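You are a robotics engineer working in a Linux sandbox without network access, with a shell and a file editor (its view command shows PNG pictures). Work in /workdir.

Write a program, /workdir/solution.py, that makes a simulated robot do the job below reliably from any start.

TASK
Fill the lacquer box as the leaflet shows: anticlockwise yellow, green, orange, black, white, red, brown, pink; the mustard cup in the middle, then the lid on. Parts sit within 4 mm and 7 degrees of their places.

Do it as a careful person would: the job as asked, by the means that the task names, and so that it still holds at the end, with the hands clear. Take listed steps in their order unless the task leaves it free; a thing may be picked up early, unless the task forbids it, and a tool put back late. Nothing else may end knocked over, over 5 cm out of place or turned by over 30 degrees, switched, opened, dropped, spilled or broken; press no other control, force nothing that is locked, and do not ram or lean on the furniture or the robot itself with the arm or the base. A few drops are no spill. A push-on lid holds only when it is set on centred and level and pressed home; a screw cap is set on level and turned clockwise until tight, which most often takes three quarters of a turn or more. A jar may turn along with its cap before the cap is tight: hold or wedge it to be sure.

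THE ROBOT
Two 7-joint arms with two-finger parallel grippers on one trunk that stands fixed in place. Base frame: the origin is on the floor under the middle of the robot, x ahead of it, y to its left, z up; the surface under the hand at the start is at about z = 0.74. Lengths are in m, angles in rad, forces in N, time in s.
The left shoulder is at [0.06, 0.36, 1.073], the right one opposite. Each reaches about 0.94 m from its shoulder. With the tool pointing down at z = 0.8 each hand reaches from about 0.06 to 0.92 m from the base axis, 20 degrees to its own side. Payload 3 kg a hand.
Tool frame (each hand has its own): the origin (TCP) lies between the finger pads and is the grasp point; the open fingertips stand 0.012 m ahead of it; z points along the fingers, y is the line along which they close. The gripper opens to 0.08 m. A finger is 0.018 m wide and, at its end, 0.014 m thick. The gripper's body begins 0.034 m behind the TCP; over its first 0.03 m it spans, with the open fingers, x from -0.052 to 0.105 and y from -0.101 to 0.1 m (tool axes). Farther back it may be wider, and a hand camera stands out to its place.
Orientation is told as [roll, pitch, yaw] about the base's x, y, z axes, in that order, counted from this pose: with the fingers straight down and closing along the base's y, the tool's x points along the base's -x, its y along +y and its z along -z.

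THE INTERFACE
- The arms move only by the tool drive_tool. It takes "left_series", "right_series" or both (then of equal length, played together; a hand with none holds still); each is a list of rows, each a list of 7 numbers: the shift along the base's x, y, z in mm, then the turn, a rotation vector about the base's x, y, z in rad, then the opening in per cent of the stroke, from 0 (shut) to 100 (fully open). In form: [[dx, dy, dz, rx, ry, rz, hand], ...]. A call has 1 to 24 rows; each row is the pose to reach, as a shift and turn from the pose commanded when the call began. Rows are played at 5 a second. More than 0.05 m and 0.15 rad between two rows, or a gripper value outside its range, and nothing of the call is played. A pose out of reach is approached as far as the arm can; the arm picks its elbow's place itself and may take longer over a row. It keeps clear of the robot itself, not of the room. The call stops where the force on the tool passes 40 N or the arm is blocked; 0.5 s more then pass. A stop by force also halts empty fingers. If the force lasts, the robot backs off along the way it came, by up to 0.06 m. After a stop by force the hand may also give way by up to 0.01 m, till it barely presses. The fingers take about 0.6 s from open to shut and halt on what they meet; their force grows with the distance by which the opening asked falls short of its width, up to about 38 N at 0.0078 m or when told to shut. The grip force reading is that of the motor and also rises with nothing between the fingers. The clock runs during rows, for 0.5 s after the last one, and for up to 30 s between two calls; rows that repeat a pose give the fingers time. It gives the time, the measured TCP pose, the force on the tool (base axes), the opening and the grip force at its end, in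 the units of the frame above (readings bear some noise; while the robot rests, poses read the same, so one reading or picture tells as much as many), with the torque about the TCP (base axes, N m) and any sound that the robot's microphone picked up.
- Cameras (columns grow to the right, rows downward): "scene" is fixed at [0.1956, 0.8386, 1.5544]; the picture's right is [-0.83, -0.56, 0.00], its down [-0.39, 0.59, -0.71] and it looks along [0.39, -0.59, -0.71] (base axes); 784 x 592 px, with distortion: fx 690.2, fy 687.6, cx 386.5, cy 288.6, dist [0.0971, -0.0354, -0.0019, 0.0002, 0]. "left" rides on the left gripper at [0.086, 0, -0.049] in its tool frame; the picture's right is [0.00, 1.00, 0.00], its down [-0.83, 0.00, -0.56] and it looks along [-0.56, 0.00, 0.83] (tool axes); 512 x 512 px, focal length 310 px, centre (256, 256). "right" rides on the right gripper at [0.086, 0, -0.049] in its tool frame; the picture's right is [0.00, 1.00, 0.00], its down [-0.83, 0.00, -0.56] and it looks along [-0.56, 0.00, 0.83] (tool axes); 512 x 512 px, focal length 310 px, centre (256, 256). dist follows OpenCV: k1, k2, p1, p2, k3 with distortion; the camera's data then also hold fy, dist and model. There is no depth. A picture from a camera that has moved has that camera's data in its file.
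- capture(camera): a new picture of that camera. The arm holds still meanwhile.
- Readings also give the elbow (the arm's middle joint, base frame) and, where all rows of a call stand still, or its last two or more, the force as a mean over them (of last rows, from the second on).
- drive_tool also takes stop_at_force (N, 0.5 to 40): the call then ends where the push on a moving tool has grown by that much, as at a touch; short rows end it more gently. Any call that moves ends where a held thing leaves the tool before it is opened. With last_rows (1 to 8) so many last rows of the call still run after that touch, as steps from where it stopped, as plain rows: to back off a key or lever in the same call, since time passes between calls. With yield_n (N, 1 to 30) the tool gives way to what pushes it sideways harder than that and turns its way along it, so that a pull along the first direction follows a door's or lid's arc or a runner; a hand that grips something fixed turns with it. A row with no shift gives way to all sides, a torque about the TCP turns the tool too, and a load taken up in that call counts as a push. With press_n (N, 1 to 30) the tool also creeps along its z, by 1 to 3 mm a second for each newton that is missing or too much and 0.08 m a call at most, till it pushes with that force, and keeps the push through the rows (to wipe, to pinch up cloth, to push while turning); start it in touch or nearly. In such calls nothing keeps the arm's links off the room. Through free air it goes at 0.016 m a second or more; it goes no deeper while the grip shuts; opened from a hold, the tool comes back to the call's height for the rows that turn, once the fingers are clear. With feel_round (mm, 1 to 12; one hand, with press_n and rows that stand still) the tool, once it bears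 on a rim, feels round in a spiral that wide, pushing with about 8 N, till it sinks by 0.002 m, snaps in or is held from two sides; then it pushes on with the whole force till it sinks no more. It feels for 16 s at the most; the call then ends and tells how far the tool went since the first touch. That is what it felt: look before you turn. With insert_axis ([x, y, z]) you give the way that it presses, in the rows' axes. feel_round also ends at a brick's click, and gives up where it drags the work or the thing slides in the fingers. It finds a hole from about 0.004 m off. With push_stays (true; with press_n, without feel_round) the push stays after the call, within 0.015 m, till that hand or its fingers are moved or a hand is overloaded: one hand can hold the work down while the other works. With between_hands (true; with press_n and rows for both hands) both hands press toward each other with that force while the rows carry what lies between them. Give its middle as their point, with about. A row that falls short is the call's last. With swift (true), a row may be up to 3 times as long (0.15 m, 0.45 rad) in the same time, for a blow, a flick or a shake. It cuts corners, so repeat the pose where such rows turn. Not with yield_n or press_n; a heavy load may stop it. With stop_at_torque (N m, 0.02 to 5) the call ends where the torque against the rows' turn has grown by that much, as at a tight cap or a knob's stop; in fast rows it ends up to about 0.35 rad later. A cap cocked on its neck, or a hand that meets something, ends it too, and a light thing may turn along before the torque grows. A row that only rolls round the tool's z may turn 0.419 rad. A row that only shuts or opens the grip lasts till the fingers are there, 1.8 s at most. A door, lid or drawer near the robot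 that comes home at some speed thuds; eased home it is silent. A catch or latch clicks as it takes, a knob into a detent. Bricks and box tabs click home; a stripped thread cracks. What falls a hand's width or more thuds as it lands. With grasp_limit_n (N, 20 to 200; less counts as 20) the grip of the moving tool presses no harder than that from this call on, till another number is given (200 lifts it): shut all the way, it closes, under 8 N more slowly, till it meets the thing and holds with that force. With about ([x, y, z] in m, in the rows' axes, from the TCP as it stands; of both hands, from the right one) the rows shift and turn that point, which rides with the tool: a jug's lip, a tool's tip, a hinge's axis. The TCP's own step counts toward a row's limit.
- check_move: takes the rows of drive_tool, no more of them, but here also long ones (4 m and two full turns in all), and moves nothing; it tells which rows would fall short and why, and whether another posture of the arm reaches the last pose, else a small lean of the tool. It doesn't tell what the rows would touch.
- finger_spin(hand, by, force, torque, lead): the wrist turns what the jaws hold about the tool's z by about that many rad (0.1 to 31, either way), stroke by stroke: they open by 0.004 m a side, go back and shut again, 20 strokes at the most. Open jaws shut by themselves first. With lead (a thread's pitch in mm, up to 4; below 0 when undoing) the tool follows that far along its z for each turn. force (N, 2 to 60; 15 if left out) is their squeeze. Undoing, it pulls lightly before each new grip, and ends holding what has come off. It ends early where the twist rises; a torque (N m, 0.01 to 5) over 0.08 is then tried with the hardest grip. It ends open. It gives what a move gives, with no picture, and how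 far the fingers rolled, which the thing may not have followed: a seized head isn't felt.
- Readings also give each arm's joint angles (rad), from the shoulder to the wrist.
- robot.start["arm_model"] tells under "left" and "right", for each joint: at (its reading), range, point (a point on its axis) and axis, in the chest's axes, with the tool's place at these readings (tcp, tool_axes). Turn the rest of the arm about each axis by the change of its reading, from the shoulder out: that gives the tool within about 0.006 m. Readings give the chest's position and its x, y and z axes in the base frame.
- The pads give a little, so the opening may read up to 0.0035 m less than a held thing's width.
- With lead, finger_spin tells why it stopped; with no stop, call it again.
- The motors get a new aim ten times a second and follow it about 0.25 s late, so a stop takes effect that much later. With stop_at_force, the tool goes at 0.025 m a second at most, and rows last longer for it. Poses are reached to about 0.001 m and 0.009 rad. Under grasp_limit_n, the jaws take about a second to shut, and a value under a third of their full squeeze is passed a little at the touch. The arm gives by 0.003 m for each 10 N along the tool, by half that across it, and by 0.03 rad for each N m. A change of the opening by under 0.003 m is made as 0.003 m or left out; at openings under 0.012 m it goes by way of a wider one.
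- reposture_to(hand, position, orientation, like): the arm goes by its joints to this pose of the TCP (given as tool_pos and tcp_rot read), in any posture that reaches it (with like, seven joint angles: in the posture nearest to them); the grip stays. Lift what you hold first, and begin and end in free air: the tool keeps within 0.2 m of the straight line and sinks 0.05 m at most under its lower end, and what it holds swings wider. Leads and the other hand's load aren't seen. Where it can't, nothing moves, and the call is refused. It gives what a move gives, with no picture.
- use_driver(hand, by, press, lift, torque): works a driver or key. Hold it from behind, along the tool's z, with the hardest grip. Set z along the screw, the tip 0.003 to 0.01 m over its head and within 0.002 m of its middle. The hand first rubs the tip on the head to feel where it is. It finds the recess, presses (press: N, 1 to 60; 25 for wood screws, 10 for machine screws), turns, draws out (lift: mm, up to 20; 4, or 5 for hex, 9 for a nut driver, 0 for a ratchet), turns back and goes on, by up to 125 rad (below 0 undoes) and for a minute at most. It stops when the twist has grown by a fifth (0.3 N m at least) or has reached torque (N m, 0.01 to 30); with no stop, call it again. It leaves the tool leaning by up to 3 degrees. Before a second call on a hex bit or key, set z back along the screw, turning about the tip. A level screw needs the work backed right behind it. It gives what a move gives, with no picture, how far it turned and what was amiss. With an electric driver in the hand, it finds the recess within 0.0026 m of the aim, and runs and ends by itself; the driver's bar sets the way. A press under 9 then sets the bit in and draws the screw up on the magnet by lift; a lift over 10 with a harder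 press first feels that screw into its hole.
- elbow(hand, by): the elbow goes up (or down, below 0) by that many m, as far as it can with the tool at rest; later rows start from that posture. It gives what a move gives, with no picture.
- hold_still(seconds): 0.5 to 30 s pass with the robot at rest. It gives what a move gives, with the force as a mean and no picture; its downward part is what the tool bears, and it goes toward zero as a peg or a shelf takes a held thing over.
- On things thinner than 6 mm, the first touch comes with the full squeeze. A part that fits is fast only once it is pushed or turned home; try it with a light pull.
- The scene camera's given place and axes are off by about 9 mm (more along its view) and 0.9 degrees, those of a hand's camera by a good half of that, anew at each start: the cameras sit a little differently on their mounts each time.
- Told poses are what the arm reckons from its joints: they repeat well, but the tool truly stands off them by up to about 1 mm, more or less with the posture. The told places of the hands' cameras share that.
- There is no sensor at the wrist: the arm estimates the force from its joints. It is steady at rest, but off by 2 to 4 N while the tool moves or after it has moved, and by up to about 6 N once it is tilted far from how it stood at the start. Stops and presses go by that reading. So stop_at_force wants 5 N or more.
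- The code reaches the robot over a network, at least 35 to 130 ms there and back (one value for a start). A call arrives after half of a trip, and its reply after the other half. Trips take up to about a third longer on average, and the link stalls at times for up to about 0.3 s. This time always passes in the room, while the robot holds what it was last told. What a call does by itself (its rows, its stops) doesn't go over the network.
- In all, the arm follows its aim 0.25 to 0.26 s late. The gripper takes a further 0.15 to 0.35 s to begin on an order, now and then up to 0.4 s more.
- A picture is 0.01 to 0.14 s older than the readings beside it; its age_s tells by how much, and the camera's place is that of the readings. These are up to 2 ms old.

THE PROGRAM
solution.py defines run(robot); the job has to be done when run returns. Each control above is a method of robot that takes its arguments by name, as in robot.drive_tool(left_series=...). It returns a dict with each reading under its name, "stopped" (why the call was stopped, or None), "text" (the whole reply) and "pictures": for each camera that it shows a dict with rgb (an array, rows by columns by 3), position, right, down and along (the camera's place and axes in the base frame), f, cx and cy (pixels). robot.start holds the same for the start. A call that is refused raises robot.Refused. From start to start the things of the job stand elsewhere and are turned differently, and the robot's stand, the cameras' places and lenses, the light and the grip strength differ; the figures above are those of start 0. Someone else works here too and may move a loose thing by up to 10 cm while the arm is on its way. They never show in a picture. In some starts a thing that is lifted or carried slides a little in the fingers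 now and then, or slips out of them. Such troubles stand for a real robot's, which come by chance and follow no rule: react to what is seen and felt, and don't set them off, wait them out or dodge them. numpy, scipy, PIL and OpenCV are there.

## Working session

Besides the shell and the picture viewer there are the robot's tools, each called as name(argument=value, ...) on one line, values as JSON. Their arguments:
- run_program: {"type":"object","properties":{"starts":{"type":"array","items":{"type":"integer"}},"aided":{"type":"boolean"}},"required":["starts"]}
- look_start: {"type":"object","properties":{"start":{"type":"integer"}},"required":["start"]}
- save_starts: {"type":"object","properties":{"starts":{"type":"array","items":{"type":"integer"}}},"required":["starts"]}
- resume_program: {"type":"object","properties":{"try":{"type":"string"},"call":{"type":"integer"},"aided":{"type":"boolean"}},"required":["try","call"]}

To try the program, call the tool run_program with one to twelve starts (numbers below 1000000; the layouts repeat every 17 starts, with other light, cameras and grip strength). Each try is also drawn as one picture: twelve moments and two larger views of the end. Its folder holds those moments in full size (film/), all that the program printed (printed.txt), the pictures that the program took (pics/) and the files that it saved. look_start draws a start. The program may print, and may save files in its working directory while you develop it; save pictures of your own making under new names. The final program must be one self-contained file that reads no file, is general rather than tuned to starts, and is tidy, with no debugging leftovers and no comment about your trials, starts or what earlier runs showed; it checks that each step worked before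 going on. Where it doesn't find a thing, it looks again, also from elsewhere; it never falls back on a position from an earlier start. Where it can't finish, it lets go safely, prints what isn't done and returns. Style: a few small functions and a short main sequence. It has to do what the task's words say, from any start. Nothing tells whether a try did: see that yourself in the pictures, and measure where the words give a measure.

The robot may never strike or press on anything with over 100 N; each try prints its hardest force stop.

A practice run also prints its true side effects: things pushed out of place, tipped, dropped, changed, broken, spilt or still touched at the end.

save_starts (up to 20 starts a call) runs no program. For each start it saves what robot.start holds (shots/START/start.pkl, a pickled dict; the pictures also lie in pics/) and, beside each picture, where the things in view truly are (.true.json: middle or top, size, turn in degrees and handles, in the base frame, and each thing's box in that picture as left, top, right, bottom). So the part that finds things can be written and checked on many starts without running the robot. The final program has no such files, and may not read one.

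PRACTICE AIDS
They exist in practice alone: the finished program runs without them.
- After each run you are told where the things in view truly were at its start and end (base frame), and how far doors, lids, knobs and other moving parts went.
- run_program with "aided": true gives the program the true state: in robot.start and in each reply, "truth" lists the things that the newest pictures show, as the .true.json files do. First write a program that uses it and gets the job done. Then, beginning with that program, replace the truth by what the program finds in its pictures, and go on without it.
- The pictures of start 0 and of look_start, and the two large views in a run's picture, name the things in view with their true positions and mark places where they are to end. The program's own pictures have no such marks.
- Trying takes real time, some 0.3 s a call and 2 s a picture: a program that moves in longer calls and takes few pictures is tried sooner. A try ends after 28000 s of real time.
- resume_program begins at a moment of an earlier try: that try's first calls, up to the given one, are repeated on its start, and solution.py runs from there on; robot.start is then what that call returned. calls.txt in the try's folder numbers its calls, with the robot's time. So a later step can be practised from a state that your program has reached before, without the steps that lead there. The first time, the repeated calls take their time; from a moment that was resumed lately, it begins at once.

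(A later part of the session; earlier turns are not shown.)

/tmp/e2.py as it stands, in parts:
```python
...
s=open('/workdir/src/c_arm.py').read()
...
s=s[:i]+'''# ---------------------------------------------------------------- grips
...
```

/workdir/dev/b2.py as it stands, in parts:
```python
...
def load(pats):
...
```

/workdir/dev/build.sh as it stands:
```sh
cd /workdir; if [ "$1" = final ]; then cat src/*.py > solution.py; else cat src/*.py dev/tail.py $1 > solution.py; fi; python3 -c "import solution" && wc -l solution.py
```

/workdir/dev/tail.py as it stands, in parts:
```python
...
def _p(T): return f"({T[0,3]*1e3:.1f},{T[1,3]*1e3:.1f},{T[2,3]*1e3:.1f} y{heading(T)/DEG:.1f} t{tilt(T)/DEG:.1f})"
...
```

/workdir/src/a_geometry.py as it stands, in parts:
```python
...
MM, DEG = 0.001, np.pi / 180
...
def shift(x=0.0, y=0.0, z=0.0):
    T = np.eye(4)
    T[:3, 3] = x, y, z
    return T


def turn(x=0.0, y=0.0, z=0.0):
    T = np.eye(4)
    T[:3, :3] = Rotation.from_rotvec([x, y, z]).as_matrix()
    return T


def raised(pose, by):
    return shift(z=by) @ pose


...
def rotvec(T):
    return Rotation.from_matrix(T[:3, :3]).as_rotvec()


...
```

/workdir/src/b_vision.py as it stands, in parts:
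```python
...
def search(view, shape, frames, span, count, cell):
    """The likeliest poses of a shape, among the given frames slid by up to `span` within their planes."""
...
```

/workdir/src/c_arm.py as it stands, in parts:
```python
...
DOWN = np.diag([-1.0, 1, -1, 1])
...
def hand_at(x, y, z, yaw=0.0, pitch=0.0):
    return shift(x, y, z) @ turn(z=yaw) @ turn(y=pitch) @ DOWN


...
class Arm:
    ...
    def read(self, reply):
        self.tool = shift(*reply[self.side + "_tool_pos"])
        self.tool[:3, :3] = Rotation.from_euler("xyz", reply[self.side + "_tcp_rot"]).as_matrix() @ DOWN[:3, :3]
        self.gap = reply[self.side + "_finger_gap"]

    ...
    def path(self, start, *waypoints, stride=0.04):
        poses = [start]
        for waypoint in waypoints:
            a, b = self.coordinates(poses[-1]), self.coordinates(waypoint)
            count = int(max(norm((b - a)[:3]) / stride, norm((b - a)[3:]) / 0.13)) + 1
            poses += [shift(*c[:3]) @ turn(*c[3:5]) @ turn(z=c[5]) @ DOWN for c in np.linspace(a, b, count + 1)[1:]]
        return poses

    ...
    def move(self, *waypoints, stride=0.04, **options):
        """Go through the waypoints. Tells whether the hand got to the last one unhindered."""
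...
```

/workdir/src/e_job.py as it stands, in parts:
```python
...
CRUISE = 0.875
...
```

```bash
cd /workdir; cat src/e_job.py; cat dev/tail.py; cat dev/drop.py
```

```text
# ---------------------------------------------------------------- the job

Plan = namedtuple("Plan", "name arm grip spot")  # spot: where the thing is set aside; None to set it in its place
CRUISE = 0.875
SURVEY = [(0.7, 0.2), (0.66, 0.47), *product((0.6, 0.78, 0.41), (0.02, -0.2)), *product((0.45, 0.8), (0.25, 0.5))]


class Job:
    def __init__(self, robot):
        self.left, self.right = Arm(robot, "left"), Arm(robot, "right")
        self.scene, self.attempts = Scene(), 0
        self.failed = []  # the tool's poses at grips that came to nothing

    # ---- moving about

    def clears_leaflet(self, tools):
        return "leaflet" in self.scene.missing or all(
            LEAFLET.distance(apply(inv(self.scene.poses["leaflet"]) @ tool, hand_points(OPEN))).min() > 0.01
            for tool in tools)

    def travel(self, arm, goal, height=CRUISE):
        """Up, across and down to the goal, round the leaflet, with the other arm out of the way."""
        if goal is not arm.rest:
            self.park(self.right if arm is self.left else self.left)
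        start, end = (raised(pose, max(height - pose[2, 3], 0)) for pose in (arm.tool, goal))
        routes = [[start, end]] + [[start, shift(-back) @ start, shift(-back) @ end, end] for back in (0.08, 0.16)]
        route = next((route for route in routes if self.clears_leaflet(arm.path(arm.tool, *route)[3:])), routes[-1])
        return arm.move(*route, goal)

    def park(self, arm):
        if apart(arm.tool, arm.rest) > 0.02 and not any(self.travel(arm, arm.rest) for _ in range(3)):
            raise Trouble(f"the {arm.side} arm is blocked")

    def look_at(self, arm, x, y, yaw=0.0, height=0.27, slant=0.2):
        """A view from above with that spot in it, more slanted where the arm needs it."""
        for slant in np.arange(slant, 0.9, 0.1):
            tool = hand_at(0, 0, 0, yaw, tilt(CAMERA) - slant)
            ray = (tool @ CAMERA @ turn(x=0.14))[:3, 2]
            tool[:3, 3] = [x, y, BOARD] + ray * height / ray[2] - (tool @ CAMERA)[:3, 3]
            if arm.reaches(tool) and self.scene.clearance(apply(tool, hand_points(OPEN))) > 0.02:
                break
        arm.opening = OPEN
        self.travel(arm, tool)
        return arm.view()

    # ---- finding things

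    def calibrate(self):
        """Find how the cameras sit on the hands; the left one's more exactly, by views of the box."""
        scene, left = self.scene, self.left
        for arm in left, self.right:
            arm.move(arm.rest)
        self.right.calibrate()
        self.park(self.right)
        finger_views = left.calibrate()
        for _ in range(3):
            self.find(["box"])
            views = [self.look_at(left, *scene.poses["box"][:2, 3], yaw, 0.24) for yaw in (-2.0, 0.0)]
            mount, box, agree = mount_from_box(finger_views, views, left.mount, upright(scene.poses["box"], BOARD))
            if agree > 0.7:
                left.mount, scene.poses["box"] = mount, box
                return
            scene.missing.add("box")
        raise Trouble("the views of the box do not agree")

    def find_leaflet(self):
        """The leaflet leans behind the box, where the hands have to keep clear of it."""
        x, y, _ = self.scene.poses["box"][:3, 3]
        for back, side in (0.1, 0), (0.15, -0.1), (0.15, 0.1), (0.2, 0):
            self.travel(self.left, hand_at(x - back, y + side, 0.98, pitch=-0.6))
            self.scene.discover(self.left.view(), ["leaflet"])
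            if "leaflet" not in self.scene.missing:
                return
        raise Trouble("not found: leaflet")

    def look_for(self, names, spot, yaws):
        """Search a spot for the missing ones among these things, from as many of these sides as it takes."""
        scene, (x, y), views = self.scene, spot, []
        for yaw in yaws:
            if not scene.missing.isdisjoint(names):
                arm = self.left if y > 0.1 else self.right
                views.append(self.look_at(arm, x, y, yaw, 0.33 if y > 0.35 else 0.27, 0.5 if yaw else 0.2))
                scene.discover(views[-1], names)
        if len(views) > 1:
            scene.discover_fallen(views, spot, names)

    def find(self, names=SHAPES):
        """Look for the missing things: first where they last were, then all over the table, then from the sides."""
        scene = self.scene
        lost = [scene.poses[name][:2, 3] for name in names if name in scene.missing and name in scene.poses]
        aslant = 0.8 + 0.25 * np.sin(2 * self.attempts)  # other sides at each attempt
        for spots, yaws in (lost, (0, aslant, -aslant)), (SURVEY, [0]), (lost + SURVEY, (-1.4, -0.4, 0.6)):
            for spot in spots:
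                self.look_for(names, spot, yaws)
        if not scene.missing.isdisjoint(names):
            raise Trouble("not found: " + ", ".join(scene.missing.intersection(names)))

    def box_is_filled(self):
        """Look the box over. What does not show in its place goes missing."""
        scene, doubtful = self.scene, ["box"] + STEPS[:-1]
        for yaw in 0.0, -0.8, 0.8:
            view = self.look_at(self.left, *scene.poses["box"][:2, 3], yaw, 0.2, 0.55)
            seen = [name for name in doubtful if scene.refresh(view, name, least=0.1)]
            doubtful = [name for name in doubtful if name not in seen or name in scene.to_do()]
            if not doubtful:
                return True
        scene.missing.update(doubtful)
        return False

    # ---- planning

    def room(self, arm, name, pose, tool, opening, held=False):
        """The hand's clearance at a grip on a thing at `pose` and on the way there; 0 if out of reach."""
        tools = [backed_off(pose @ tool, up) for up in (0, 0.012, 0.03, 0.07)]
        if not (arm.reaches(tools[0]) and arm.reaches(tools[-1])):
            return 0.0
        but = [name] if held or name == "lid" else []
        return min(self.scene.clearance(apply(tool, hand_points(opening)), *but) for tool in tools)

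    def place_for(self, name, held):
        """The part's place, turned (if it is round or eight-sided) to suit the left hand."""
        place, period = seat(name, self.scene.poses["box"]), SHAPES[name].period
        return place @ turn(z=period * np.round(-heading(place @ inv(held) @ DOWN) / period))

    def fits_in(self, name, held):
        return self.room(self.left, name, self.place_for(name, held), inv(held), 0.062, True) > 1 * MM

    def free_spots(self, name):
        """The empty spots on the table before the box, handiest first."""
        box, others = self.scene.poses["box"], self.scene.others(name)
        spots = [shift(box[0, 3] - back, y, TABLE) for back in (0.26, 0.31) for y in np.arange(-0.12, 0.4, 0.04)]
        spots.sort(key=lambda spot: apart(spot, self.scene.poses[name]) + apart(spot, box))
        return [spot for spot in spots
                if all(shape.distance(apply(inv(pose) @ spot, [0, 0, 0.02])) > 0.085 for shape, pose in others)]

    def aside(self, name, arm, grip, spots):
        """A pose on one of the spots in which this hand can leave a thing, and the left hand can take it."""
        tool, plainest = inv(grip.held), [plain for plain in grips(SHAPES[name]) if plain.cost == 0]
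        for spot, yaw in product(spots, sorted(np.arange(-150, 181, 30) * DEG, key=abs)):
            pose = spot @ turn(z=yaw - heading(grip.rest @ tool @ DOWN)) @ grip.rest
            if self.room(arm, name, pose, tool, OPEN, True) > 5 * MM and any(
                    self.room(self.left, name, upright(pose, TABLE), plain.tool, plain.opening, True) > 8 * MM
                    for plain in plainest):
                return pose
        return None

    def cost(self, name, arm, grip):
        """How poor a grip is: awkward, cramped, far round for the wrist, or like one that has failed."""
        pose = self.scene.poses[name]
        tool = pose @ grip.tool
        if tilt(tool @ DOWN) > 60 * DEG or (room := self.room(arm, name, pose, grip.tool, grip.opening)) < 1.5 * MM:
            return np.inf
        swing = abs(arm.coordinates(tool)[5] - arm.coordinates(arm.tool)[5])
        repeats = sum(norm(inv(tool) @ old - np.eye(4)) < 0.1 for old in self.failed)
        lean = tilt(tool @ DOWN) if fallen(pose) else 0
        return grip.cost + 5 * max(1 - room / 0.007, 0) + 0.1 * swing + 3 * lean + 1.5 * repeats

    def plan(self, name, to_place):
        """The best way to move a thing: straight to its place if the left hand can, else to a free spot."""
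        lying, best, least = fallen(self.scene.poses[name]), None, np.inf
        spots = [] if name == "lid" else self.free_spots(name)
        for grip, arm in product((righting_grips if lying else grips)(SHAPES[name]), (self.left, self.right)):
            if grip.cost >= least or (cost := self.cost(name, arm, grip)) >= least:
                continue
            if to_place and not lying and arm is self.left and grip.cost < 2.5 and self.fits_in(name, grip.held):
                best, least = Plan(name, arm, grip, None), cost
            elif cost + 3 < least and (spot := self.aside(name, arm, grip, spots)) is not None:
                best, least = Plan(name, arm, grip, spot), cost + 3
        return best

    def next_move(self, name):
        """A plan for that thing, or for a neighbour that is in its way; None if there is none."""
        for other in [name] + self.scene.neighbours(name, 0.11):
            if plan := self.plan(other, to_place=other == name):
                return plan
        return None

    # ---- taking and setting down

    def approach(self, plan):
        """Close in on the thing, measuring it and its neighbours on the way. Tells whether the jaws are round it."""
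        (name, arm, grip, _), scene = plan, self.scene
        arm.opening, to_do = grip.opening, scene.to_do()
        for up, far in (0.085, True), (0.035, False):
            goal = backed_off(scene.poses[name] @ grip.tool, up)
            if not (self.travel(arm, goal) if far else arm.move(goal)):
                return False
            view = arm.view()
            if not (fallen(scene.poses[name]) or scene.refresh(view, name)):
                scene.missing.add(name)
            for other in scene.neighbours(name, 0.13):
                if far and other in to_do:
                    scene.refresh(view, other, least=0.6)
            if scene.missing or (name in to_do and scene.seated(name)):
                return False
            if self.room(arm, name, scene.poses[name], grip.tool, grip.opening) < 1 * MM:
                return False
        if not arm.feel(*(backed_off(scene.poses[name] @ grip.tool, up) for up in (0.02, 0))):
            scene.missing.add(name)
        return not scene.missing

    def held_pose(self, arm, name, view, *guesses):
        """How the thing sits in the fingers, measured if they are at its top; None if it is not there."""
        if not arm.holds():
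            return None
        if fallen(DOWN @ guesses[0]):
            return guesses[0]
        shape = SHAPES[name]
        askew = shape is DISH and abs(arm.gap - 0.0547) > 1 * MM
        play, others = LOOSE / 2 if askew else PINCHED, [] if shape is LID else self.scene.others(name)
        fits = [fit(view, shape, view.tool @ held, play, others, view.tool) for held in guesses]
        found = max(fits, key=attrgetter("score"))
        return inv(view.tool) @ found.pose if found.agree > 0.55 else None

    def hover(self, arm, name, held, goal):
        """Carry the held thing to above its goal, no higher than it takes to clear what lies on the way."""
        shape = SHAPES[name]
        rings = along(np.r_[shape.ring(0, 0), shape.ring(0, shape.height)], 0.015)[0]
        points = np.r_[apply(held, rings), hand_points(0.06)]
        for lift in np.arange(0.03, 0.13, 0.004):
            end = raised(goal, lift) @ inv(held)
            across = arm.path(raised(arm.tool, end[2, 3] - arm.tool[2, 3]), end, stride=0.015)
            if all(self.scene.clearance(apply(pose, points)) > 0.01 for pose in across):
                break
        return self.travel(arm, end, end[2, 3])

    def lower(self, arm, held, goal):
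        """Lower the held thing till it touches. Gives the height over its goal at which it does."""
        height = (arm.tool @ held)[2, 3] - goal[2, 3]
        arm.feel(*(raised(goal, up) @ inv(held) for up in (max(height - 5 * MM, 0), -1.5 * MM)), force=14)
        return (arm.tool @ held)[2, 3] - goal[2, 3]

    def box_shows(self, view, name, held, closely):
        """Measure the box anew, and if in doubt what sits in it. Tells whether all is where it should be."""
        scene, hiding = self.scene, [] if name == "lid" else [(SHAPES[name], view.tool @ held)]
        parts = [part for part in STEPS if scene.seated(part)]
        seen = [scene.refresh(view, "box", hiding, 0.1)]
        if closely or not seen[0]:
            seen += [scene.refresh(view, part, hiding, 0.4) for part in parts]
        if not any(seen):
            scene.missing.add("box")
        return "box" not in scene.missing and all(scene.seated(part) for part in parts)

    def deliver(self, plan, held):
        """Bring the held thing over its goal and lower it there. Gives its pose in the hand, and whether it is down."""
        (name, arm, _, spot), blocked = plan, False
        for _ in range(4):
            arrived = self.hover(arm, name, held, self.place_for(name, held) if spot is None else spot)
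            view = arm.view()
            if (measured := self.held_pose(arm, name, view, held)) is None:
                break
            held = measured
            if not arrived:
                continue
            if spot is not None:
                blocked = self.lower(arm, held, spot) > 12 * MM
            elif self.box_shows(view, name, held, closely=blocked):
                blocked = self.lower(arm, held, self.place_for(name, held)) > 3 * MM
            else:
                break
            if not blocked:
                return held, True
        return held, False

    def let_go(self, arm, name, held):
        """Open the jaws (only a little round a thing that stands level), draw back, and see how it stands."""
        pose = self.scene.poses[name] = arm.tool @ held
        opening = 1.45 * arm.gap if tilt(pose) > 10 * DEG else arm.gap + 0.01
        arm.jaws(min(opening, OPEN) if arm.holds() else 0.06)
        arm.move(*(backed_off(arm.tool, up) for up in (0.03, 0.085)))
        if not self.scene.refresh(arm.view(), name):
            self.scene.missing.add(name)

    def take(self, plan):
        """Grip the thing. Gives its pose in the hand, or None with the jaws open again."""
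        name, arm, grip, _ = plan
        arm.jaws(0)
        view = arm.view()
        held = self.held_pose(arm, name, view, grip.held, inv(view.tool) @ self.scene.poses[name])
        if held is None:
            self.let_go(arm, name, grip.held)
        return held

    def carry_out(self, plan):
        """Take a thing and set it down as planned; failing that, put it back. Tells whether it went as planned."""
        name, arm, _, _ = plan
        if not self.approach(plan) or (held := self.take(plan)) is None:
            return False
        origin = arm.tool @ held
        self.scene.missing.add(name)
        held, down = self.deliver(plan, held)
        if not down and arm.holds() and self.hover(arm, name, held, origin):
            self.lower(arm, held, origin)
        if arm.holds():
            self.let_go(arm, name, held)
        else:  # it has slipped out, and is to be looked for a little way back from where the hand stopped
            back = (origin - arm.tool @ held)[:2, 3]
            self.scene.poses[name] = shift(*back * min(1, 0.07 / (norm(back) + MM))) @ arm.tool @ held
        return down

    def work(self):
        """Set the parts in, in the leaflet's order. One that has gone astray is dealt with first."""
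        scene = self.scene
        for self.attempts in range(36):
            self.find()
            if not scene.to_do():
                return
            name = next(filter(scene.astray, scene.to_do()), scene.to_do()[0])
            if name == "lid" and not scene.astray(name) and not self.box_is_filled():
                continue
            if (plan := self.next_move(name)) is None:
                scene.missing.add(name)
                continue
            tool = scene.poses[plan.name] @ plan.grip.tool
            if not self.carry_out(plan):
                self.failed.append(tool)
        raise Trouble("too many attempts")

    def withdraw(self):
        """Set down whatever a hand still holds, and take both hands clear."""
        for arm in self.left, self.right:
            if arm.holds():
                arm.feel(raised(arm.tool, BOARD + 0.015 - arm.tool[2, 3]))
                arm.jaws(OPEN)
            self.travel(arm, arm.rest)


def run(robot):
    job = Job(robot)
    try:
        job.calibrate()
        job.find_leaflet()
        job.work()
    except (Trouble, robot.Refused) as trouble:
        print(f"Stopped, {trouble}. Not in place:", ", ".join(job.scene.to_do()))
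    with suppress(robot.Refused):
        job.withdraw()


# ======================= DEV LOGGING (not in the final file)
import pickle as _pk, time as _time, traceback as _tb
_NAMES={'egg yolk dish':'yellow','cucumber dish':'green','carrot dish':'orange','mushroom dish':'black','radish dish':'white','red pepper dish':'red','beef dish':'brown','shrimp dish':'pink','mustard cup':'cup','lacquer lid':'lid','lacquer box':'box','platter leaflet':'leaflet'}
_S=dict(n=0,truth={},t=0,views=[],ev=[]); _f=None
def _log(*a):
    print(f"[{_S['n']} {_S['t']:.0f}s]",*a,file=_f,flush=True)
def _event(s): _S['ev'].append(s); _log('EVENT',s)
def _p(T): return f"({T[0,3]*1e3:.1f},{T[1,3]*1e3:.1f},{T[2,3]*1e3:.1f} y{heading(T)/DEG:.1f} t{tilt(T)/DEG:.1f})"
def _err(name,T):
    t=_S['truth'].get(name)
    if not t or name=='leaflet': return ''
    e=(apply(T,[0,0,t['size'][2]/2])-t['centre'])*1e3; per={DISH:360,CUP:1e-3}.get(SHAPES[name],45)
    return f"err({e[0]:.1f},{e[1]:.1f},{e[2]:.1f} y{wrap(heading(T)/DEG-t['yaw'],per):.1f} t{t.get('tilt') or 0})"
class _Proxy:
    def __init__(s,r): s.r=r; s.start=r.start; s.Refused=r.Refused
    def __getattr__(s,k):
        def call(**kw):
            r=getattr(s.r,k)(**kw); _S['n']+=1; _S['t']=r.get('time',_S['t'])
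            if k=='capture':
                _S['truth']={_NAMES[t['name']]:t for t in r.get('truth') or [] if t['name'] in _NAMES}; _S['pic']=r['pictures'][kw['camera']]
            else:
                side='left' if 'left_series' in kw else 'right'
                if r['stopped'] or 'short' in r['text'] or 'sound' in r['text'] or 'heard' in r['text']: _log('  call',side,[l[:110] for l in r['text'].split('\n') if not l.startswith(('left','right','chest','time'))],'F',r[side+'_contact_force'])
                _S['last']=r
            return r
        return call
def _wrap(cls,name,after):
    old=getattr(cls,name)
    def new(s,*a,**k):
        r=old(s,*a,**k); after(s,r,*a,**k); return r
    setattr(cls,name,new)
def _view(s,v):
    v.no=len(_S['views']); _S['views'].append(dict(pic={**_S['pic'],'rgb':cv2.imencode('.png',_S['pic']['rgb'])[1]},pos=s.tool[:3,3].copy(),mount=s.mount,gap=s.gap,side=s.side,truth=_S['truth'],fits=[],call=_S['n']))
_wrap(Arm,'view',_view)
_key=lambda sh:[n for n in SHAPES if SHAPES[n] is sh][0]
def _meas(s,r,view,shape,guess,others):
    _S['fit']=r; _S['views'][view.no]['fits'].append((_key(shape),guess,s.poses.get('box'),[(_key(a),b) for a,b in others],tuple(r)))
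_wrap(Scene,'measure',_meas)
_oldfit=fit
def fit(view,shape,guess,play,others=(),pivot=None):
    r=_oldfit(view,shape,guess,play,others,pivot)
    if pivot is not None:
        _S['hfit'].append(r); _S['views'][view.no]['fits'].append((_key(shape),guess,np.array(play),[(_key(a),b) for a,b in others],tuple(r)))
    return r
_S['hfit']=[]
def _q(): return f"q{_S['fit'].agree:.2f} s{_S['fit'].score:.2f} v{_S['fit'].shown:.2f}"
_wrap(Scene,'refresh',lambda s,r,view,name,*a,**k:fallen(s.poses[name]) or _log(f'  v{view.no} refresh',name,r,_q(),_p(_S['fit'].pose),_err(name,_S['fit'].pose),'MISSING' if name in s.missing else ''))
_olddisc=Scene.discover
def _disc(s,view,names,*a):
    m=set(s.missing); _olddisc(s,view,names,*a); _log(f' v{view.no} discover',*a,'left:',sorted(s.missing&set(names)))
    for n in m-s.missing: _log('      found',n,_p(s.poses[n]),_err(n,s.poses[n]))
Scene.discover=_disc
def _held(s,r,arm,name,view,held,*a):
    if not _S['hfit']: return _log('  held',name,r is not None,'gap',arm.gap) if r is not None else _event(f'slip {name}')
    _S['fit']=f=max(_S['hfit'],key=lambda f:f.score); _S['hfit']=[]
    if r is None: _event(f'v{view.no} not held {name} gap {arm.gap} {_q()}')
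    _log(f'  v{view.no} held',name,_q(),'gap',arm.gap,'change',_p(inv(view.tool@held)@f.pose),'at',_p(f.pose),_err(name,f.pose))
_wrap(Job,'held_pose',_held)
_wrap(Job,'plan',lambda s,r,name,*a,**k:_log('PLAN',name,r and f"{r.arm.side} cost {r.grip.cost:.1f} grip {_p(r.grip.tool@DOWN)} open {r.grip.opening:.3f} hand {_p(s.scene.poses[name]@r.grip.tool@DOWN)} spot {r.spot is not None and _p(r.spot)}"))
_wrap(Job,'approach',lambda s,r,p:r or _event('approach '+p.name))
_wrap(Job,'lower',lambda s,r,arm,held,goal,**k:(_log('  lowered',_p(inv(goal)@arm.tool@held)),r<3e-3 or _event('lower')))
_wrap(Job,'deliver',lambda s,r,p,h:r[1] or _event('deliver '+p.name))
_wrap(Job,'box_is_filled',lambda s,r:r or _event('not filled'))
_wrap(Job,'carry_out',lambda s,r,p:_log('END',p.name,'seated',s.scene.seated(p.name),_p(inv(seat(p.name,s.scene.poses['box']))@s.scene.poses[p.name])))
_wrap(Arm,'move',lambda s,r,*w,**k:r or _log('  move',s.side,r,k,'off',_p(inv(w[-1]@DOWN)@s.tool@DOWN),'F',_S['last'][s.side+'_contact_force']))
for _n in ('mount_from_fingers','mount_from_box'):
    def _mk(old,n):
        def new(*a):
            r=old(*a); D=inv(CAMERA)@r[0]; _log(n,(D[:3,3]*1e3).round(1),(rotvec(D)/DEG).round(2),round(r[-1],2),*([_p(r[1]),_err('box',r[1])] if len(r)>2 else [])); return r
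        return new
    globals()[_n]=_mk(globals()[_n],_n)
_oldany=any_attitude
def any_attitude(views,shape,spot,others):
    r=_oldany(views,shape,spot,others); _log(' ANY',[v.no for v in views],np.round(spot,3),round(r[1],2),_p(r[0]),[(n,_err(n,r[0])) for n,t in _S['truth'].items() if SHAPES[n] is shape and norm(np.array(t['centre'])-r[0][:3,3])<0.04],[(n,t['centre'],t['tilt']) for n,t in _S['truth'].items() if SHAPES[n] is shape and t.get('tilt',0)>25])
    _S['views'][views[-1].no]['any']=([v.no for v in views],_key(shape),spot,[(_key(a),b) for a,b in others],r); return r
_run=run
def run(robot):
    global _f
    _f=open('log.txt','w'); t=_time.process_time()
    try: _run(_Proxy(robot))
    except Exception: _log(_tb.format_exc()); print('CRASH',_tb.format_exc()[-300:])
    _pk.dump(_S['views'],open('views.pkl','wb')); print('cpu',round(_time.process_time()-t),'events:',_S['ev'][:8])

# ======================= DEV: deliberate drops, to test recovery
_D=dict(on=None,P=0.6,TOSS=0.6,n=0,out=[],rng=None,per={})
_oldhover=Job.hover
def _hover(s,arm,name,held,goal):
    if _D['rng'] is None: _D['rng']=np.random.default_rng(int(abs(arm.robot.start['left_tool_pos'][0])*1e4)+_SEED)
    R=_D['rng']; _D['did']=False
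    go=R.random()<(0.9 if name=='cup' else _D['P']) and _D['per'].get(name,0)<(2 if name=='cup' else 1) and not fallen(DOWN@held)
    if go and name!='lid' and R.random()<_D['TOSS']:
        a=R.uniform(130,300)*DEG if arm is s.left else R.uniform(230,290)*DEG; rad=R.uniform(.095,.125) if R.random()<.75 else R.uniform(0,.09)
        x,y=s.scene.poses['box'][:2,3]+rad*np.array([np.cos(a),np.sin(a)])
        T=hand_at(x,y,BOARD+SHAPES[name].height+R.uniform(.065,.08),R.uniform(-1.2,.6),R.uniform(0,.5))
        s.travel(arm,T,T[2,3]); arm.jaws(OPEN); arm.jaws(0); r=False; _D['did']=True
    else:
        _D['on']=name if go else None
        r=_oldhover(s,arm,name,held,goal); _D['on']=None
    _log('  hover z',round(((arm.tool@held)[2,3]-BOARD)*1e3))
    if _D['did']:
        _D['n']+=1; _D['per'][name]=_D['per'].get(name,0)+1
        t={_NAMES.get(t['name']):t for t in arm.robot.r.capture(camera=arm.side).get('truth') or []}.get(name) or {_NAMES.get(t['name']):t for t in arm.robot.r.capture(camera='scene').get('truth') or []}.get(name)
        _log('DROP',name,t and (t['centre'],t['yaw'],t.get('tilt')),'from box',t and ((np.array(t['centre'][:2])-s.scene.poses['box'][:2,3])*1e3).round())
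        _D['out'].append((name,t and t.get('tilt',0)))
    return r
Job.hover=_hover
_olddrive=Arm.drive
def _drive(s,rows,**o):
    if _D['on'] and len(rows)>3 and s.holds() and not _D['did']:
        k=_D['rng'].integers(1,len(rows)-1); _D['did']=True
        R=[[*map(float,r),0 if i<k else (s.gap+0.008)/OPEN*100] for i,r in enumerate(rows[:k+3])]
        R+=R[-1:]*(k+3-len(R))
        s.robot.drive_tool(**{s.side+'_series':R[:24]}); _D['on']=None; return False
    return _olddrive(s,rows,**o)
Arm.drive=_drive
_run2=run
def run(robot):
    _run2(robot); print('drops',_D['out'])
_SEED=0
```

```bash
cd /workdir; ls runs | tail -30; cat dev/lib.py | head -60; cat dev/sub.py; grep -h "refresh.*True" runs/01[234]_*/log.txt | grep -v "refresh \(box\|lid\|cup\)" | python3 -c "
import sys,re,numpy as np
R=[]
for l in sys.stdin:
    m=re.search(r'q([\d.]+) s([-\d.]+) v([\d.]+)',l); e=re.search(r'err\(([-\d.]+),([-\d.]+),([-\d.]+) y([-\d.]+)',l)
    if m and e: R.append([float(x) for x in m.groups()+e.groups()])
R=np.array(R); print(len(R))
bad=(np.hypot(R[:,3],R[:,4])>3)|(abs(R[:,6])>5)
print('bad',R[bad])
print(np.percentile(R[~bad,0],[0,1,2,5,10,25,50]))
print(R[~bad&(R[:,0]<0.8)])
"
```

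```text
005_start47
006_start0
007_start0
007_start2
007_start4
007_start8
008_start1
008_start10
008_start11
008_start13
008_start3
008_start5
008_start6
008_start9
009_start13
009_start5
010_start12
010_start13
010_start14
010_start7
011_start15
011_start16
011_start7
012_start0
013_start15
013_start16
013_start7
014_start15
014_start16
014_start7
import pickle,glob,time,os,sys
exec(''.join(open(f).read() for f in sorted(glob.glob('/workdir/src/*.py'))))
NAMES={'egg yolk dish':'yellow','cucumber dish':'green','carrot dish':'orange','mushroom dish':'black','radish dish':'white','red pepper dish':'red','beef dish':'brown','shrimp dish':'pink','mustard cup':'cup','lacquer lid':'lid','lacquer box':'box','platter leaflet':'leaflet'}
def tpose(t):
    c=t['centre']; return shift(c[0],c[1],c[2]-t['size'][2]/2)@turn(z=t['yaw']*DEG)
def loadlog(d):
    L=pickle.load(open(d+'/log.pkl','rb')); M={}
    cf=d+'/cal.pkl'
    if os.path.exists(cf): M=pickle.load(open(cf,'rb'))
    else:
        for s in ('left','right'):
            vs=[View(e['pic'],CAMERA,e['gap']) for e in L if e['side']==s and e['tag']=='cal'][-2:]
            t=time.time(); M[s],q=mount_from_fingers(vs); D=inv(CAMERA)@M[s]; print(d,s,(D[:3,3]*1e3).round(1),(rotvec(D)/DEG).round(2),round(q,2),round(time.time()-t,1))
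        pickle.dump(M,open(cf,'wb'))
    T={}
    for e in L:
        e['view']=View(e['pic'],M[e['side']],e['gap']); e['view'].rgb=e['pic']['rgb']
        for t in e['truth'] or []:
            if t['name'] in NAMES: T[NAMES[t['name']]]=t
    return L,T
def draw(view,things,sc=1.5,mask=False):
    im=cv2.resize((view.image**2*255).astype(np.uint8)[...,::-1],None,fx=sc,fy=sc,interpolation=cv2.INTER_CUBIC)
    if mask:
        cs,_=cv2.findContours(cv2.resize(view.free,None,fx=sc,fy=sc),cv2.RETR_LIST,cv2.CHAIN_APPROX_NONE); cv2.drawContours(im,cs,-1,(255,0,255),1)
    for sh,T in things:
        seg,_=sh.edges((inv(T)@view.camera)[:3,3]); P,_=along(seg,sh.distances.max()/8)
        for q in view.pixels(T,P):
            if np.abs(q).max()<2000: cv2.circle(im,tuple(np.round(((q+.5)*sc-.5)*16).astype(int).tolist()),14,(255,255,0),-1,cv2.LINE_AA,4)
    return im[::-1,::-1].copy()
def sheet(ims,cols,out='/workdir/pics/a.png'):
    ims=list(ims)
    while len(ims)%cols: ims.append(ims[0]*0)
    cv2.imwrite(out,np.vstack([np.hstack(ims[i:i+cols]) for i in range(0,len(ims),cols)]))
def views(run):
    if not os.path.isdir(run): run=sorted(glob.glob(f'/workdir/runs/*_start{run}'))[-1]
    return pickle.load(open(run+'/views.pkl','rb'))
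def getview(e):
    p=dict(e['pic']); p['rgb']=cv2.imdecode(p['rgb'],1)
    if 'pos' not in e:
        T=shift(*p['position']); T[:3,:3]=Rotation.from_matrix(np.array([p['right'],p['down'],p['along']]).T).as_matrix(); e['pos']=(T@inv(CAMERA))[:3,3]
    return View(p,e['pos'],e['mount'],e['gap'])
def sub(f,*pairs):
    s=open('/workdir/src/'+f).read()
    for a,b in pairs:
        assert a in s,a
        s=s.replace(a,b)
    open('/workdir/src/'+f,'w').write(s)
309
bad [[ 7.400e-01  5.500e-01  1.000e+00 -2.000e-01 -1.000e+00 -4.300e+00
  -1.136e+02]
 [ 7.300e-01  5.800e-01  1.000e+00  1.000e-01 -6.000e-01 -4.000e+00
  -1.133e+02]]
[0.77   0.8012 0.8412 0.89   0.93   0.97   0.99  ]
[[ 0.77  0.6   1.   -0.5  -0.1  -0.2   0.  ]]
```

```bash
cd /workdir; grep -n "" runs/014_start15/log.txt | grep -v "refresh.*True\|hover z\|lowered" | awk -F'[][ ]' '$2>=318 && $2<=360' | cut -c1-260; sed -n 330,345p runs/014_start15/calls.txt | cut -c1-300
```

```text
241:[318 672s]   held red True gap 0.0575
244:[322 678s] END red seated False (114.1,346.5,-19.0 y-127.1 t0.0)
245:[322 678s] PLAN red left cost 0.0 grip (0.0,0.0,30.0 y180.0 t0.0) open 0.072 hand (432.0,159.0,769.4 y-171.5 t0.0) spot False
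248:[331 698s]   v125 held red q0.93 s0.73 v0.71 gap 0.0547 change (0.1,0.0,0.0 y-0.4 t0.3) at (432.2,160.1,739.6 y8.5 t0.3) err(0.3,0.1,-0.4 y-0.5 t0)
250:[333 704s]   v126 held red q0.95 s0.74 v0.71 gap 0.0547 change (0.1,-0.0,0.1 y0.1 t0.1) at (755.7,326.4,800.3 y135.5 t0.3) err(0.6,0.5,0.3 y0.5 t0)
254:[337 711s] END red seated True (-0.7,-0.4,0.2 y-0.1 t0.1)
255:[337 711s] PLAN pink left cost 2.2 grip (0.0,0.0,30.0 y180.0 t18.0) open 0.072 hand (822.5,2.6,778.5 y-180.0 t18.3) spot False
256:[338 715s]   call left [] F [0.1, 0.4, 0.0]
257:[338 715s]   move left False {} off (8.5,-65.6,15.5 y27.8 t3.6) F [0.1, 0.4, 0.0]
258:[338 715s] EVENT approach pink
259:[338 715s] END pink seated False (109.4,347.9,-10.6 y135.0 t0.4)
260:[338 715s] PLAN pink left cost 2.2 grip (0.0,0.0,30.0 y180.0 t18.0) open 0.072 hand (822.5,2.6,778.5 y-180.0 t18.3) spot False
261:[339 716s]   call left [] F [-0.3, 0.3, -0.4]
262:[339 716s]   move left False {} off (8.4,-65.3,15.4 y27.3 t3.5) F [-0.3, 0.3, -0.4]
263:[339 716s] EVENT approach pink
264:[339 716s] END pink seated False (109.4,347.9,-10.6 y135.0 t0.4)
265:[339 716s] PLAN pink left cost 2.2 grip (0.0,0.0,30.0 y180.0 t18.0) open 0.072 hand (822.5,2.6,778.5 y-180.0 t18.3) spot False
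266:[340 718s]   call left [] F [-0.3, 0.2, -0.5]
267:[340 718s]   move left False {} off (8.4,-65.2,15.4 y27.3 t3.5) F [-0.3, 0.2, -0.5]
268:[340 718s] EVENT approach pink
269:[340 718s] END pink seated False (109.4,347.9,-10.6 y135.0 t0.4)
270:[340 718s] PLAN pink left cost 2.2 grip (0.0,0.0,30.0 y0.0 t18.0) open 0.072 hand (822.5,2.6,778.5 y0.0 t18.3) spot (445.5,160.0,740.0 y0.0 t0.0)
271:[341 719s]   call left [] F [0.3, 0.4, 0.3]
272:[341 719s]   move left False {} off (-8.5,65.3,15.4 y-150.1 t3.3) F [0.3, 0.4, 0.3]
273:[341 719s] EVENT approach pink
274:[341 719s] END pink seated False (109.4,347.9,-10.6 y135.0 t0.4)
275:[341 719s] PLAN pink right cost 3.0 grip (0.0,0.0,30.0 y0.0 t24.0) open 0.072 hand (822.5,2.6,778.5 y0.0 t24.3) spot (445.5,160.0,740.0 y0.0 t0.0)
278:[349 737s]   v130 held pink q0.63 s0.47 v0.69 gap 0.0547 change (-0.1,-0.0,0.0 y-0.0 t0.5) at (822.4,1.3,747.8 y-0.4 t0.6) err(0.2,-0.6,-1.2 y-0.4 t0)
280:[351 741s]   v131 held pink q0.64 s0.55 v0.70 gap 0.0547 change (-0.0,0.0,-0.0 y-0.0 t0.0) at (445.4,160.3,806.5 y-0.5 t0.3) err(1.3,-0.7,-0.5 y-0.5 t0)
283:[356 751s] END pink seated False (264.5,-29.8,-20.0 y135.2 t0.3)
284:[356 751s] PLAN pink left cost 0.0 grip (0.0,0.0,30.0 y0.0 t0.0) open 0.072 hand (445.9,160.3,769.0 y0.2 t0.3) spot False
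330 690.4 s drive_tool
331 690.5 s capture
332 692.3 s drive_tool
333 692.3 s capture
334 696.2 s drive_tool
335 698.2 s drive_tool
336 698.3 s capture
337 703.6 s drive_tool
338 703.7 s capture
339 707.7 s drive_tool
340 709.3 s drive_tool
341 710.6 s drive_tool
342 710.7 s capture
343 715.1 s drive_tool
344 716.2 s drive_tool
345 717.6 s drive_tool
```

```bash
cd /workdir; cat > dev/probeB.py <<'E'

def run(robot):
    a=Arm(robot,'left'); print(robot.start['left_joint angles'],robot.start['left_elbow'],_p(a.tool@DOWN))
    goal=shift(0.8225,0.0026,0.7785+0.085)@turn(z=np.pi)@turn(y=18*DEG)@DOWN
    if (goal[0,2]<0): goal=shift(0.8225,0.0026,0.7785+0.085)@turn(z=np.pi)@turn(y=-18*DEG)@DOWN
    poses=a.path(a.tool,raised(a.tool,max(CRUISE-a.tool[2,3],0)),raised(goal,0.012),goal)
    rows=[[*map(float,np.r_[(p-poses[0])[:3,3]/MM,rotvec(p@inv(poses[0]))]),90] for p in poses[1:]]
    print(len(rows))
    print(robot.check_move(left_series=rows[:24])['text'])
    r=robot.drive_tool(left_series=rows[:24]); print(r['text'])
    a.read(r); print(_p(a.tool@DOWN))
    print(robot.start.get('arm_model'))
E
sh dev/build.sh dev/probeB.py; python3 - <<'E'
import pickle,glob
f=sorted(glob.glob('/workdir/shots/*/start.pkl'))[0]
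s=pickle.load(open(f,'rb'))
for j in s['arm_model']['left']['joints'] if 'joints' in s['arm_model']['left'] else s['arm_model']['left'].items(): print(j)
E
```

```text
1294 solution.py
('at', [0.09076, 0.05463, 0.07906, 2.1012, -0.00454, 0.98576, 0.17174])
('range', [[-2.86234, 2.86234], [-1.72788, 1.72788], [-2.86234, 2.86234], [0.10472, 3.03687], [-2.86234, 2.86234], [-0.57596, 3.12414], [-3.64774, 2.07694]])
('point', [[0.06, 0.36, 0.0], [0.06, 0.36, 0.0], [0.0772, 0.3584, 0.3155], [0.1584, 0.3445, 0.311], [0.5187, 0.2821, 0.1678], [0.5187, 0.2821, 0.1678], [0.6054, 0.2669, 0.0608]])
('axis', [[0.0, 0.0, -1.0], [0.0907, 0.9959, 0.0], [-0.0544, 0.005, -0.9985], [0.169, 0.9856, -0.0043], [-0.8214, 0.1433, 0.5521], [0.1714, 0.9852, -0.0006], [0.0, 0.0006, 1.0]])
('slides', [False, False, False, False, False, False, False])
('tcp', [0.6054, 0.2669, -0.0392])
('tool_axes', [[-1.0, 0.0006, 0.0], [0.0006, 1.0, -0.0006], [0.0, -0.0006, -1.0]])
```

resume_program(try="014_start15", call=342, aided=true)

```text
start 15: the program ran to its end; ended at 715 s after 2 calls; force stops 0; side effects: none; picture: runs/015_start15/film.png
truly, at the start (base frame, m): egg yolk dish middle [0.705, 0.003, 0.764], turned 0.0 degrees; cucumber dish middle [0.822, -0.084, 0.764], turned 0.0 degrees; carrot dish middle [0.588, 0.003, 0.764], turned 0.0 degrees; mushroom dish middle [0.822, 0.09, 0.764], turned 0.0 degrees; radish dish middle [0.451, 0.084, 0.755], turned -152.0 degrees; red pepper dish middle [0.714, -0.15, 0.763], turned -66.0 degrees; beef dish middle [0.588, -0.084, 0.764], turned 0.0 degrees; shrimp dish middle [0.822, 0.003, 0.764], turned 0.0 degrees; mustard cup middle [0.681, 0.087, 0.772], turned 65.0 degrees; lacquer lid middle [0.705, 0.54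, 0.788], turned -90.0 degrees; lacquer box middle [0.705, 0.275, 0.761], turned -90.0 degrees; beige platter board middle [0.705, 0.265, 0.744], turned -90.0 degrees
truly, at the end (base frame, m): egg yolk dish middle [0.632, 0.275, 0.774], turned -90.0 degrees; cucumber dish middle [0.655, 0.223, 0.774], turned -45.0 degrees; carrot dish middle [0.705, 0.202, 0.774], turned 0.0 degrees; mushroom dish middle [0.757, 0.224, 0.774], turned 46.0 degrees; radish dish middle [0.778, 0.275, 0.774], turned 90.0 degrees; red pepper dish middle [0.758, 0.325, 0.774], turned 135.0 degrees; beef dish middle [0.705, 0.348, 0.774], turned 180.0 degrees; shrimp dish middle [0.822, 0.003, 0.764], turned 0.0 degrees; mustard cup middle [0.681, 0.087, 0.772], turned 65.0 degrees; lacquer lid middle [0.705, 0.54, 0.788], turned -90.0 degrees; platter leaflet middle [0.982, 0.226, 0.873], turned -91.0 degrees; beige platter board middle [0.705, 0.265, 0.744], turned -90.0 degrees; lacquer box middle [0.705, 0.275, 0.761], turned -90.0 degrees
truly, parts that move: hall end sliding door slides from 660 (shut) to 0 (open) mm: 0 at the start, 0 to 0 on the way, 0 at the end; inner hall end sliding door slides from 660 (shut) to 0 (open) mm: 0 at the start, 0 to 0 on the way, 0 at the end
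5]
left_tcp_rot: [0.115, 0.221, -2.636]
left_contact_force: [-0.8, 0.2, -0.4]
left_torque: [-0.09, 0.05, -0.06]
left_finger_gap: 0.0717
left_grasp_force: 0.0
left_joint angles: [2.861, -1.585, -1.58, 1.127, -1.772, 1.398, -1.784]
left_elbow: [0.3861, 0.3691, 1.0678]
left hand out of reach, approached as far as the arm can: row 17 (row 17: joint 1 at its end (1 is at the shoulder); short by 0.017 m and 0.122 rad)
right_tool_pos: [0.4203, -0.4499, 0.9995]
right_tcp_rot: [0.002, 0.003, 0.005]
right_contact_force: [-0.5, 0.8, 0.8]
right_torque: [-0.12, -0.07, -0.07]
right_finger_gap: 0.0673
right_grasp_force: 0.0
right_joint angles: [-0.239, -0.443, -0.007, 2.723, -0.003, 0.866, -0.248]
right_elbow: [0.0013, -0.3459, 1.3941]
left joints allow a turn about the tool's z of: [1.745, -3.84]
chest position: [0.0, -0.0001, 1.0729]
chest axes: [[1.0, 0.0001, 0.0], [-0.0001, 1.0, 0.0], [0.0, 0.0, 1.0]]
(808.9,70.0,875.0 y-151.8 t14.2)
{'left': {'at': [0.0075, -0.22358, -0.00157, 2.33176, -0.0007, 1.03376, 0.00593], 'range': [[-2.86234, 2.86234], [-1.72788, 1.72788], [-2.86234, 2.86234], [0.10472, 3.03687], [-2.86234, 2.86234], [-0.57596, 3.12414], [-3.64774, 2.07694]], 'point': [[0.06, 0.36, 0.0], [0.06, 0.36, 0.0], [-0.0101, 0.3605, 0.3081], [0.0704, 0.36, 0.3264], [0.4425, 0.3577, 0.2008], [0.4425, 0.3577, 0.2008], [0.5305, 0.3572, 0.0938]], 'axis': [[0.0, 0.0, -1.0], [0.0076, 1.0, 0.0], [0.2218, -0.0017, -0.9751], [0.0061, 1.0, -0.0003], [-0.8591, 0.0054, 0.5118], [0.0064, 1.0, 0.0002], [0.0002, -0.0002, 1.0]], 'slides': [False, False, False, False, False, False, False], 'tcp': [0.5304, 0.3572, -0.0062], 'tool_axes': [[-1.0, 0.0005, 0.0002], [0.0005, 1.0, 0.0002], [-0.0002, 0.0002, -1.0]]}, 'right': {'at': [0.3728, -0.08133, 0.08622, 2.23018, 0.00838, 0.99414, 0.45571], 'range':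 [[-2.86234, 2.86234], [-1.72788, 1.72788], [-2.86234, 2.86234], [0.10472, 3.03687], [-2.86234, 2.86234], [-0.57596, 3.12414], [-3.64774, 2.07694]], 'point': [[0.06, -0.36, 0.0], [0.06, -0.36, 0.0], [0.0361, -0.3694, 0.315], [0.1098, -0.3329, 0.3216], [0.439, -0.1714, 0.1808], [0.439, -0.1714, 0.1808], [0.5179, -0.1328, 0.0737]], 'axis': [[0.0, 0.0, 1.0], [-0.3643, 0.9313, 0.0], [-0.0756, -0.0296, 0.9967], [-0.443, 0.8965, -0.007], [0.7525, 0.3675, -0.5466], [-0.4389, 0.8985, 0.0], [-0.0014, -0.0007, -1.0]], 'slides': [False, False, False, False, False, False, False], 'tcp': [0.5177, -0.1329, -0.0263], 'tool_axes': [[-1.0, 0.0013, 0.0014], [0.0013, 1.0, -0.0007], [-0.0014, -0.0007, -1.0]]}}
```

```bash
cd /workdir; cat > dev/probeB.py <<'E'

def run(robot):
    a=Arm(robot,'left'); J=lambda r:print(r['time'],r['left_joint angles'],r['left_elbow'],r['left_tool_pos'],r['left_tcp_rot'],r['stopped'])
    J(robot.start)
    print(a.move(raised(a.tool,0.03),a.rest)); J(robot.hold_still(seconds=0.5))
    r=robot.reposture_to(hand='left',position=[0.42,0.45,1.0],orientation=[0,0,0],like=[0,-0.4,0,2.7,0,0.9,0]); J(r); a.read(r)
    print([l for l in r['text'].split('\n') if not l.startswith(('left_','right_','chest'))])
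    goal=shift(0.8225,0.0026,0.7785+0.085)@turn(z=np.pi)@turn(y=18*DEG)@DOWN
    if (goal[0,2]<0): goal=shift(0.8225,0.0026,0.7785+0.085)@turn(z=np.pi)@turn(y=-18*DEG)@DOWN
    for T in (hand_at(.7,.27,.875),raised(goal,0.012),hand_at(.7,.27,.875),hand_at(.44,.16,.875,-3),hand_at(.44,.16,.8,-3),hand_at(.7,.27,.875,1),hand_at(.44,.16,.875,1),hand_at(.8,.4,.875,-2)):
        print(a.move(T),end=' '); J(robot.hold_still(seconds=0.5))
E
sh dev/build.sh dev/probeB.py
```

```text
1293 solution.py
```

resume_program(try="014_start15", call=342, aided=true)

```text
start 15: the program ran to its end; ended at 765 s after 24 calls; force stops 0; side effects: none; picture: runs/016_start15/film.png
truly, at the start (base frame, m): egg yolk dish middle [0.705, 0.003, 0.764], turned 0.0 degrees; cucumber dish middle [0.822, -0.084, 0.764], turned 0.0 degrees; carrot dish middle [0.588, 0.003, 0.764], turned 0.0 degrees; mushroom dish middle [0.822, 0.09, 0.764], turned 0.0 degrees; radish dish middle [0.451, 0.084, 0.755], turned -152.0 degrees; red pepper dish middle [0.714, -0.15, 0.763], turned -66.0 degrees; beef dish middle [0.588, -0.084, 0.764], turned 0.0 degrees; shrimp dish middle [0.822, 0.003, 0.764], turned 0.0 degrees; mustard cup middle [0.681, 0.087, 0.772], turned 65.0 degrees; lacquer lid middle [0.705, 0.54, 0.788], turned -90.0 degrees; lacquer box middle [0.705, 0.275, 0.761], turned -90.0 degrees; beige platter board middle [0.705, 0.265, 0.744], turned -90.0 degrees
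truly, at the end (base frame, m): egg yolk dish middle [0.632, 0.275, 0.774], turned -90.0 degrees; cucumber dish middle [0.655, 0.223, 0.774], turned -45.0 degrees; carrot dish middle [0.705, 0.202, 0.774], turned 0.0 degrees; mushroom dish middle [0.757, 0.224, 0.774], turned 46.0 degrees; radish dish middle [0.778, 0.275, 0.774], turned 90.0 degrees; red pepper dish middle [0.758, 0.325, 0.774], turned 135.0 degrees; beef dish middle [0.705, 0.348, 0.774], turned 180.0 degrees; shrimp dish middle [0.822, 0.003, 0.764], turned 0.0 degrees; mustard cup middle [0.681, 0.087, 0.772], turned 65.0 degrees; lacquer lid middle [0.705, 0.54, 0.788], turned -90.0 degrees; lacquer box middle [0.705, 0.275, 0.761], turned -90.0 degrees; beige platter board middle [0.705, 0.265, 0.744], turned -90.0 degrees; platter leaflet middle [0.982, 0.226, 0.873], turned -91.0 degrees; hall end sliding door middle [1.153, 0.397, 0.917], slid to 0.0 (shut 0.66, open 0.0); blue shorts middle [0.67, 0.791, 0.777], its own corners (two of the hem, then the upper outer ends) [[0.659, 0.746, 0.745], [0.789, 0.755, 0.745], [0.788, 0.859, 0.75], [0.64, 0.885, 0.746]], the middle of its top edge [0.745, 0.812, 0.745], 18% lying open; washing basket middle [0.69, 0.798, 0.78], turned 0.0 degrees
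truly, parts that move: hall end sliding door slides from 660 (shut) to 0 (open) mm: 0 at the start, 0 to 0 on the way, 0 at the end
710.7 [2.471, -0.979, -2.187, 1.539, -0.871, 1.089, -0.284] [0.328, 0.4869, 1.2099] [0.757, 0.3258, 0.8727] [0.002, 0.0, -0.782] None
True
714.9 [0.705, -0.735, -0.948, 2.681, -0.675, 1.058, 0.278] [-0.0311, 0.5251, 1.3399] [0.4204, 0.4498, 1.0004] [-0.001, -0.002, 0.0] None
717.0 [-0.108, -0.452, -0.141, 2.724, -0.084, 0.867, -0.182] [-0.005, 0.365, 1.3929] [0.4199, 0.4503, 0.9999] [0.002, 0.001, -0.002] None
['time: 717.0']
True 720.8 [0.119, 0.539, 0.024, 1.836, -0.023, 0.766, 0.154] [0.291, 0.33, 1.3022] [0.7, 0.2694, 0.8745] [0.003, 0.001, -0.002] None
True 728.4 [0.237, 1.155, 0.445, 0.888, -0.668, 0.934, -2.41] [0.3619, 0.25, 1.1319] [0.8222, 0.0031, 0.8759] [-0.004, 0.31, -3.133] None
True 736.1 [0.126, 0.539, 0.016, 1.834, -0.014, 0.768, 0.147] [0.291, 0.33, 1.302] [0.7004, 0.2699, 0.8755] [0.002, 0.001, -0.004] None
True 743.5 [-0.127, 0.04, 0.606, 2.635, -0.051, 0.471, -2.478] [0.146, 0.324, 1.3861] [0.4397, 0.1598, 0.8748] [0.0, 0.0, -2.998] None
True 745.7 [-0.026, 0.302, 0.424, 2.599, -0.436, 0.293, -2.197] [0.226, 0.3302, 1.352] [0.4399, 0.1602, 0.7996] [0.0, 0.0, -2.998] None
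True 754.6 [0.389, 0.56, -0.271, 1.831, 0.208, 0.778, 1.009] [0.2861, 0.291, 1.2989] [0.7009, 0.2699, 0.8751] [-0.002, 0.002, 1.0] None
True 758.0 [0.702, 0.033, -0.215, 2.637, 0.019, 0.471, 1.47] [0.1409, 0.315, 1.3859] [0.4396, 0.1601, 0.8749] [-0.002, 0.002, 1.0] None
True 765.5 [-0.117, 0.824, 0.084, 1.339, -0.065, 0.977, -2.026] [0.3471, 0.387, 1.2269] [0.8001, 0.4002, 0.8753] [0.005, -0.005, -2.002] None
```

```bash
cd /workdir; cat runs/016_start15/printed.txt
```

```text
710.7 [2.471, -0.979, -2.187, 1.539, -0.871, 1.089, -0.284] [0.328, 0.4869, 1.2099] [0.757, 0.3258, 0.8727] [0.002, 0.0, -0.782] None
True
714.9 [0.705, -0.735, -0.948, 2.681, -0.675, 1.058, 0.278] [-0.0311, 0.5251, 1.3399] [0.4204, 0.4498, 1.0004] [-0.001, -0.002, 0.0] None
717.0 [-0.108, -0.452, -0.141, 2.724, -0.084, 0.867, -0.182] [-0.005, 0.365, 1.3929] [0.4199, 0.4503, 0.9999] [0.002, 0.001, -0.002] None
['time: 717.0']
True 720.8 [0.119, 0.539, 0.024, 1.836, -0.023, 0.766, 0.154] [0.291, 0.33, 1.3022] [0.7, 0.2694, 0.8745] [0.003, 0.001, -0.002] None
True 728.4 [0.237, 1.155, 0.445, 0.888, -0.668, 0.934, -2.41] [0.3619, 0.25, 1.1319] [0.8222, 0.0031, 0.8759] [-0.004, 0.31, -3.133] None
True 736.1 [0.126, 0.539, 0.016, 1.834, -0.014, 0.768, 0.147] [0.291, 0.33, 1.302] [0.7004, 0.2699, 0.8755] [0.002, 0.001, -0.004] None
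True 743.5 [-0.127, 0.04, 0.606, 2.635, -0.051, 0.471, -2.478] [0.146, 0.324, 1.3861] [0.4397, 0.1598, 0.8748] [0.0, 0.0, -2.998] None
True 745.7 [-0.026, 0.302, 0.424, 2.599, -0.436, 0.293, -2.197] [0.226, 0.3302, 1.352] [0.4399, 0.1602, 0.7996] [0.0, 0.0, -2.998] None
True 754.6 [0.389, 0.56, -0.271, 1.831, 0.208, 0.778, 1.009] [0.2861, 0.291, 1.2989] [0.7009, 0.2699, 0.8751] [-0.002, 0.002, 1.0] None
True 758.0 [0.702, 0.033, -0.215, 2.637, 0.019, 0.471, 1.47] [0.1409, 0.315, 1.3859] [0.4396, 0.1601, 0.8749] [-0.002, 0.002, 1.0] None
True 765.5 [-0.117, 0.824, 0.084, 1.339, -0.065, 0.977, -2.026] [0.3471, 0.387, 1.2269] [0.8001, 0.4002, 0.8753] [0.005, -0.005, -2.002] None
```

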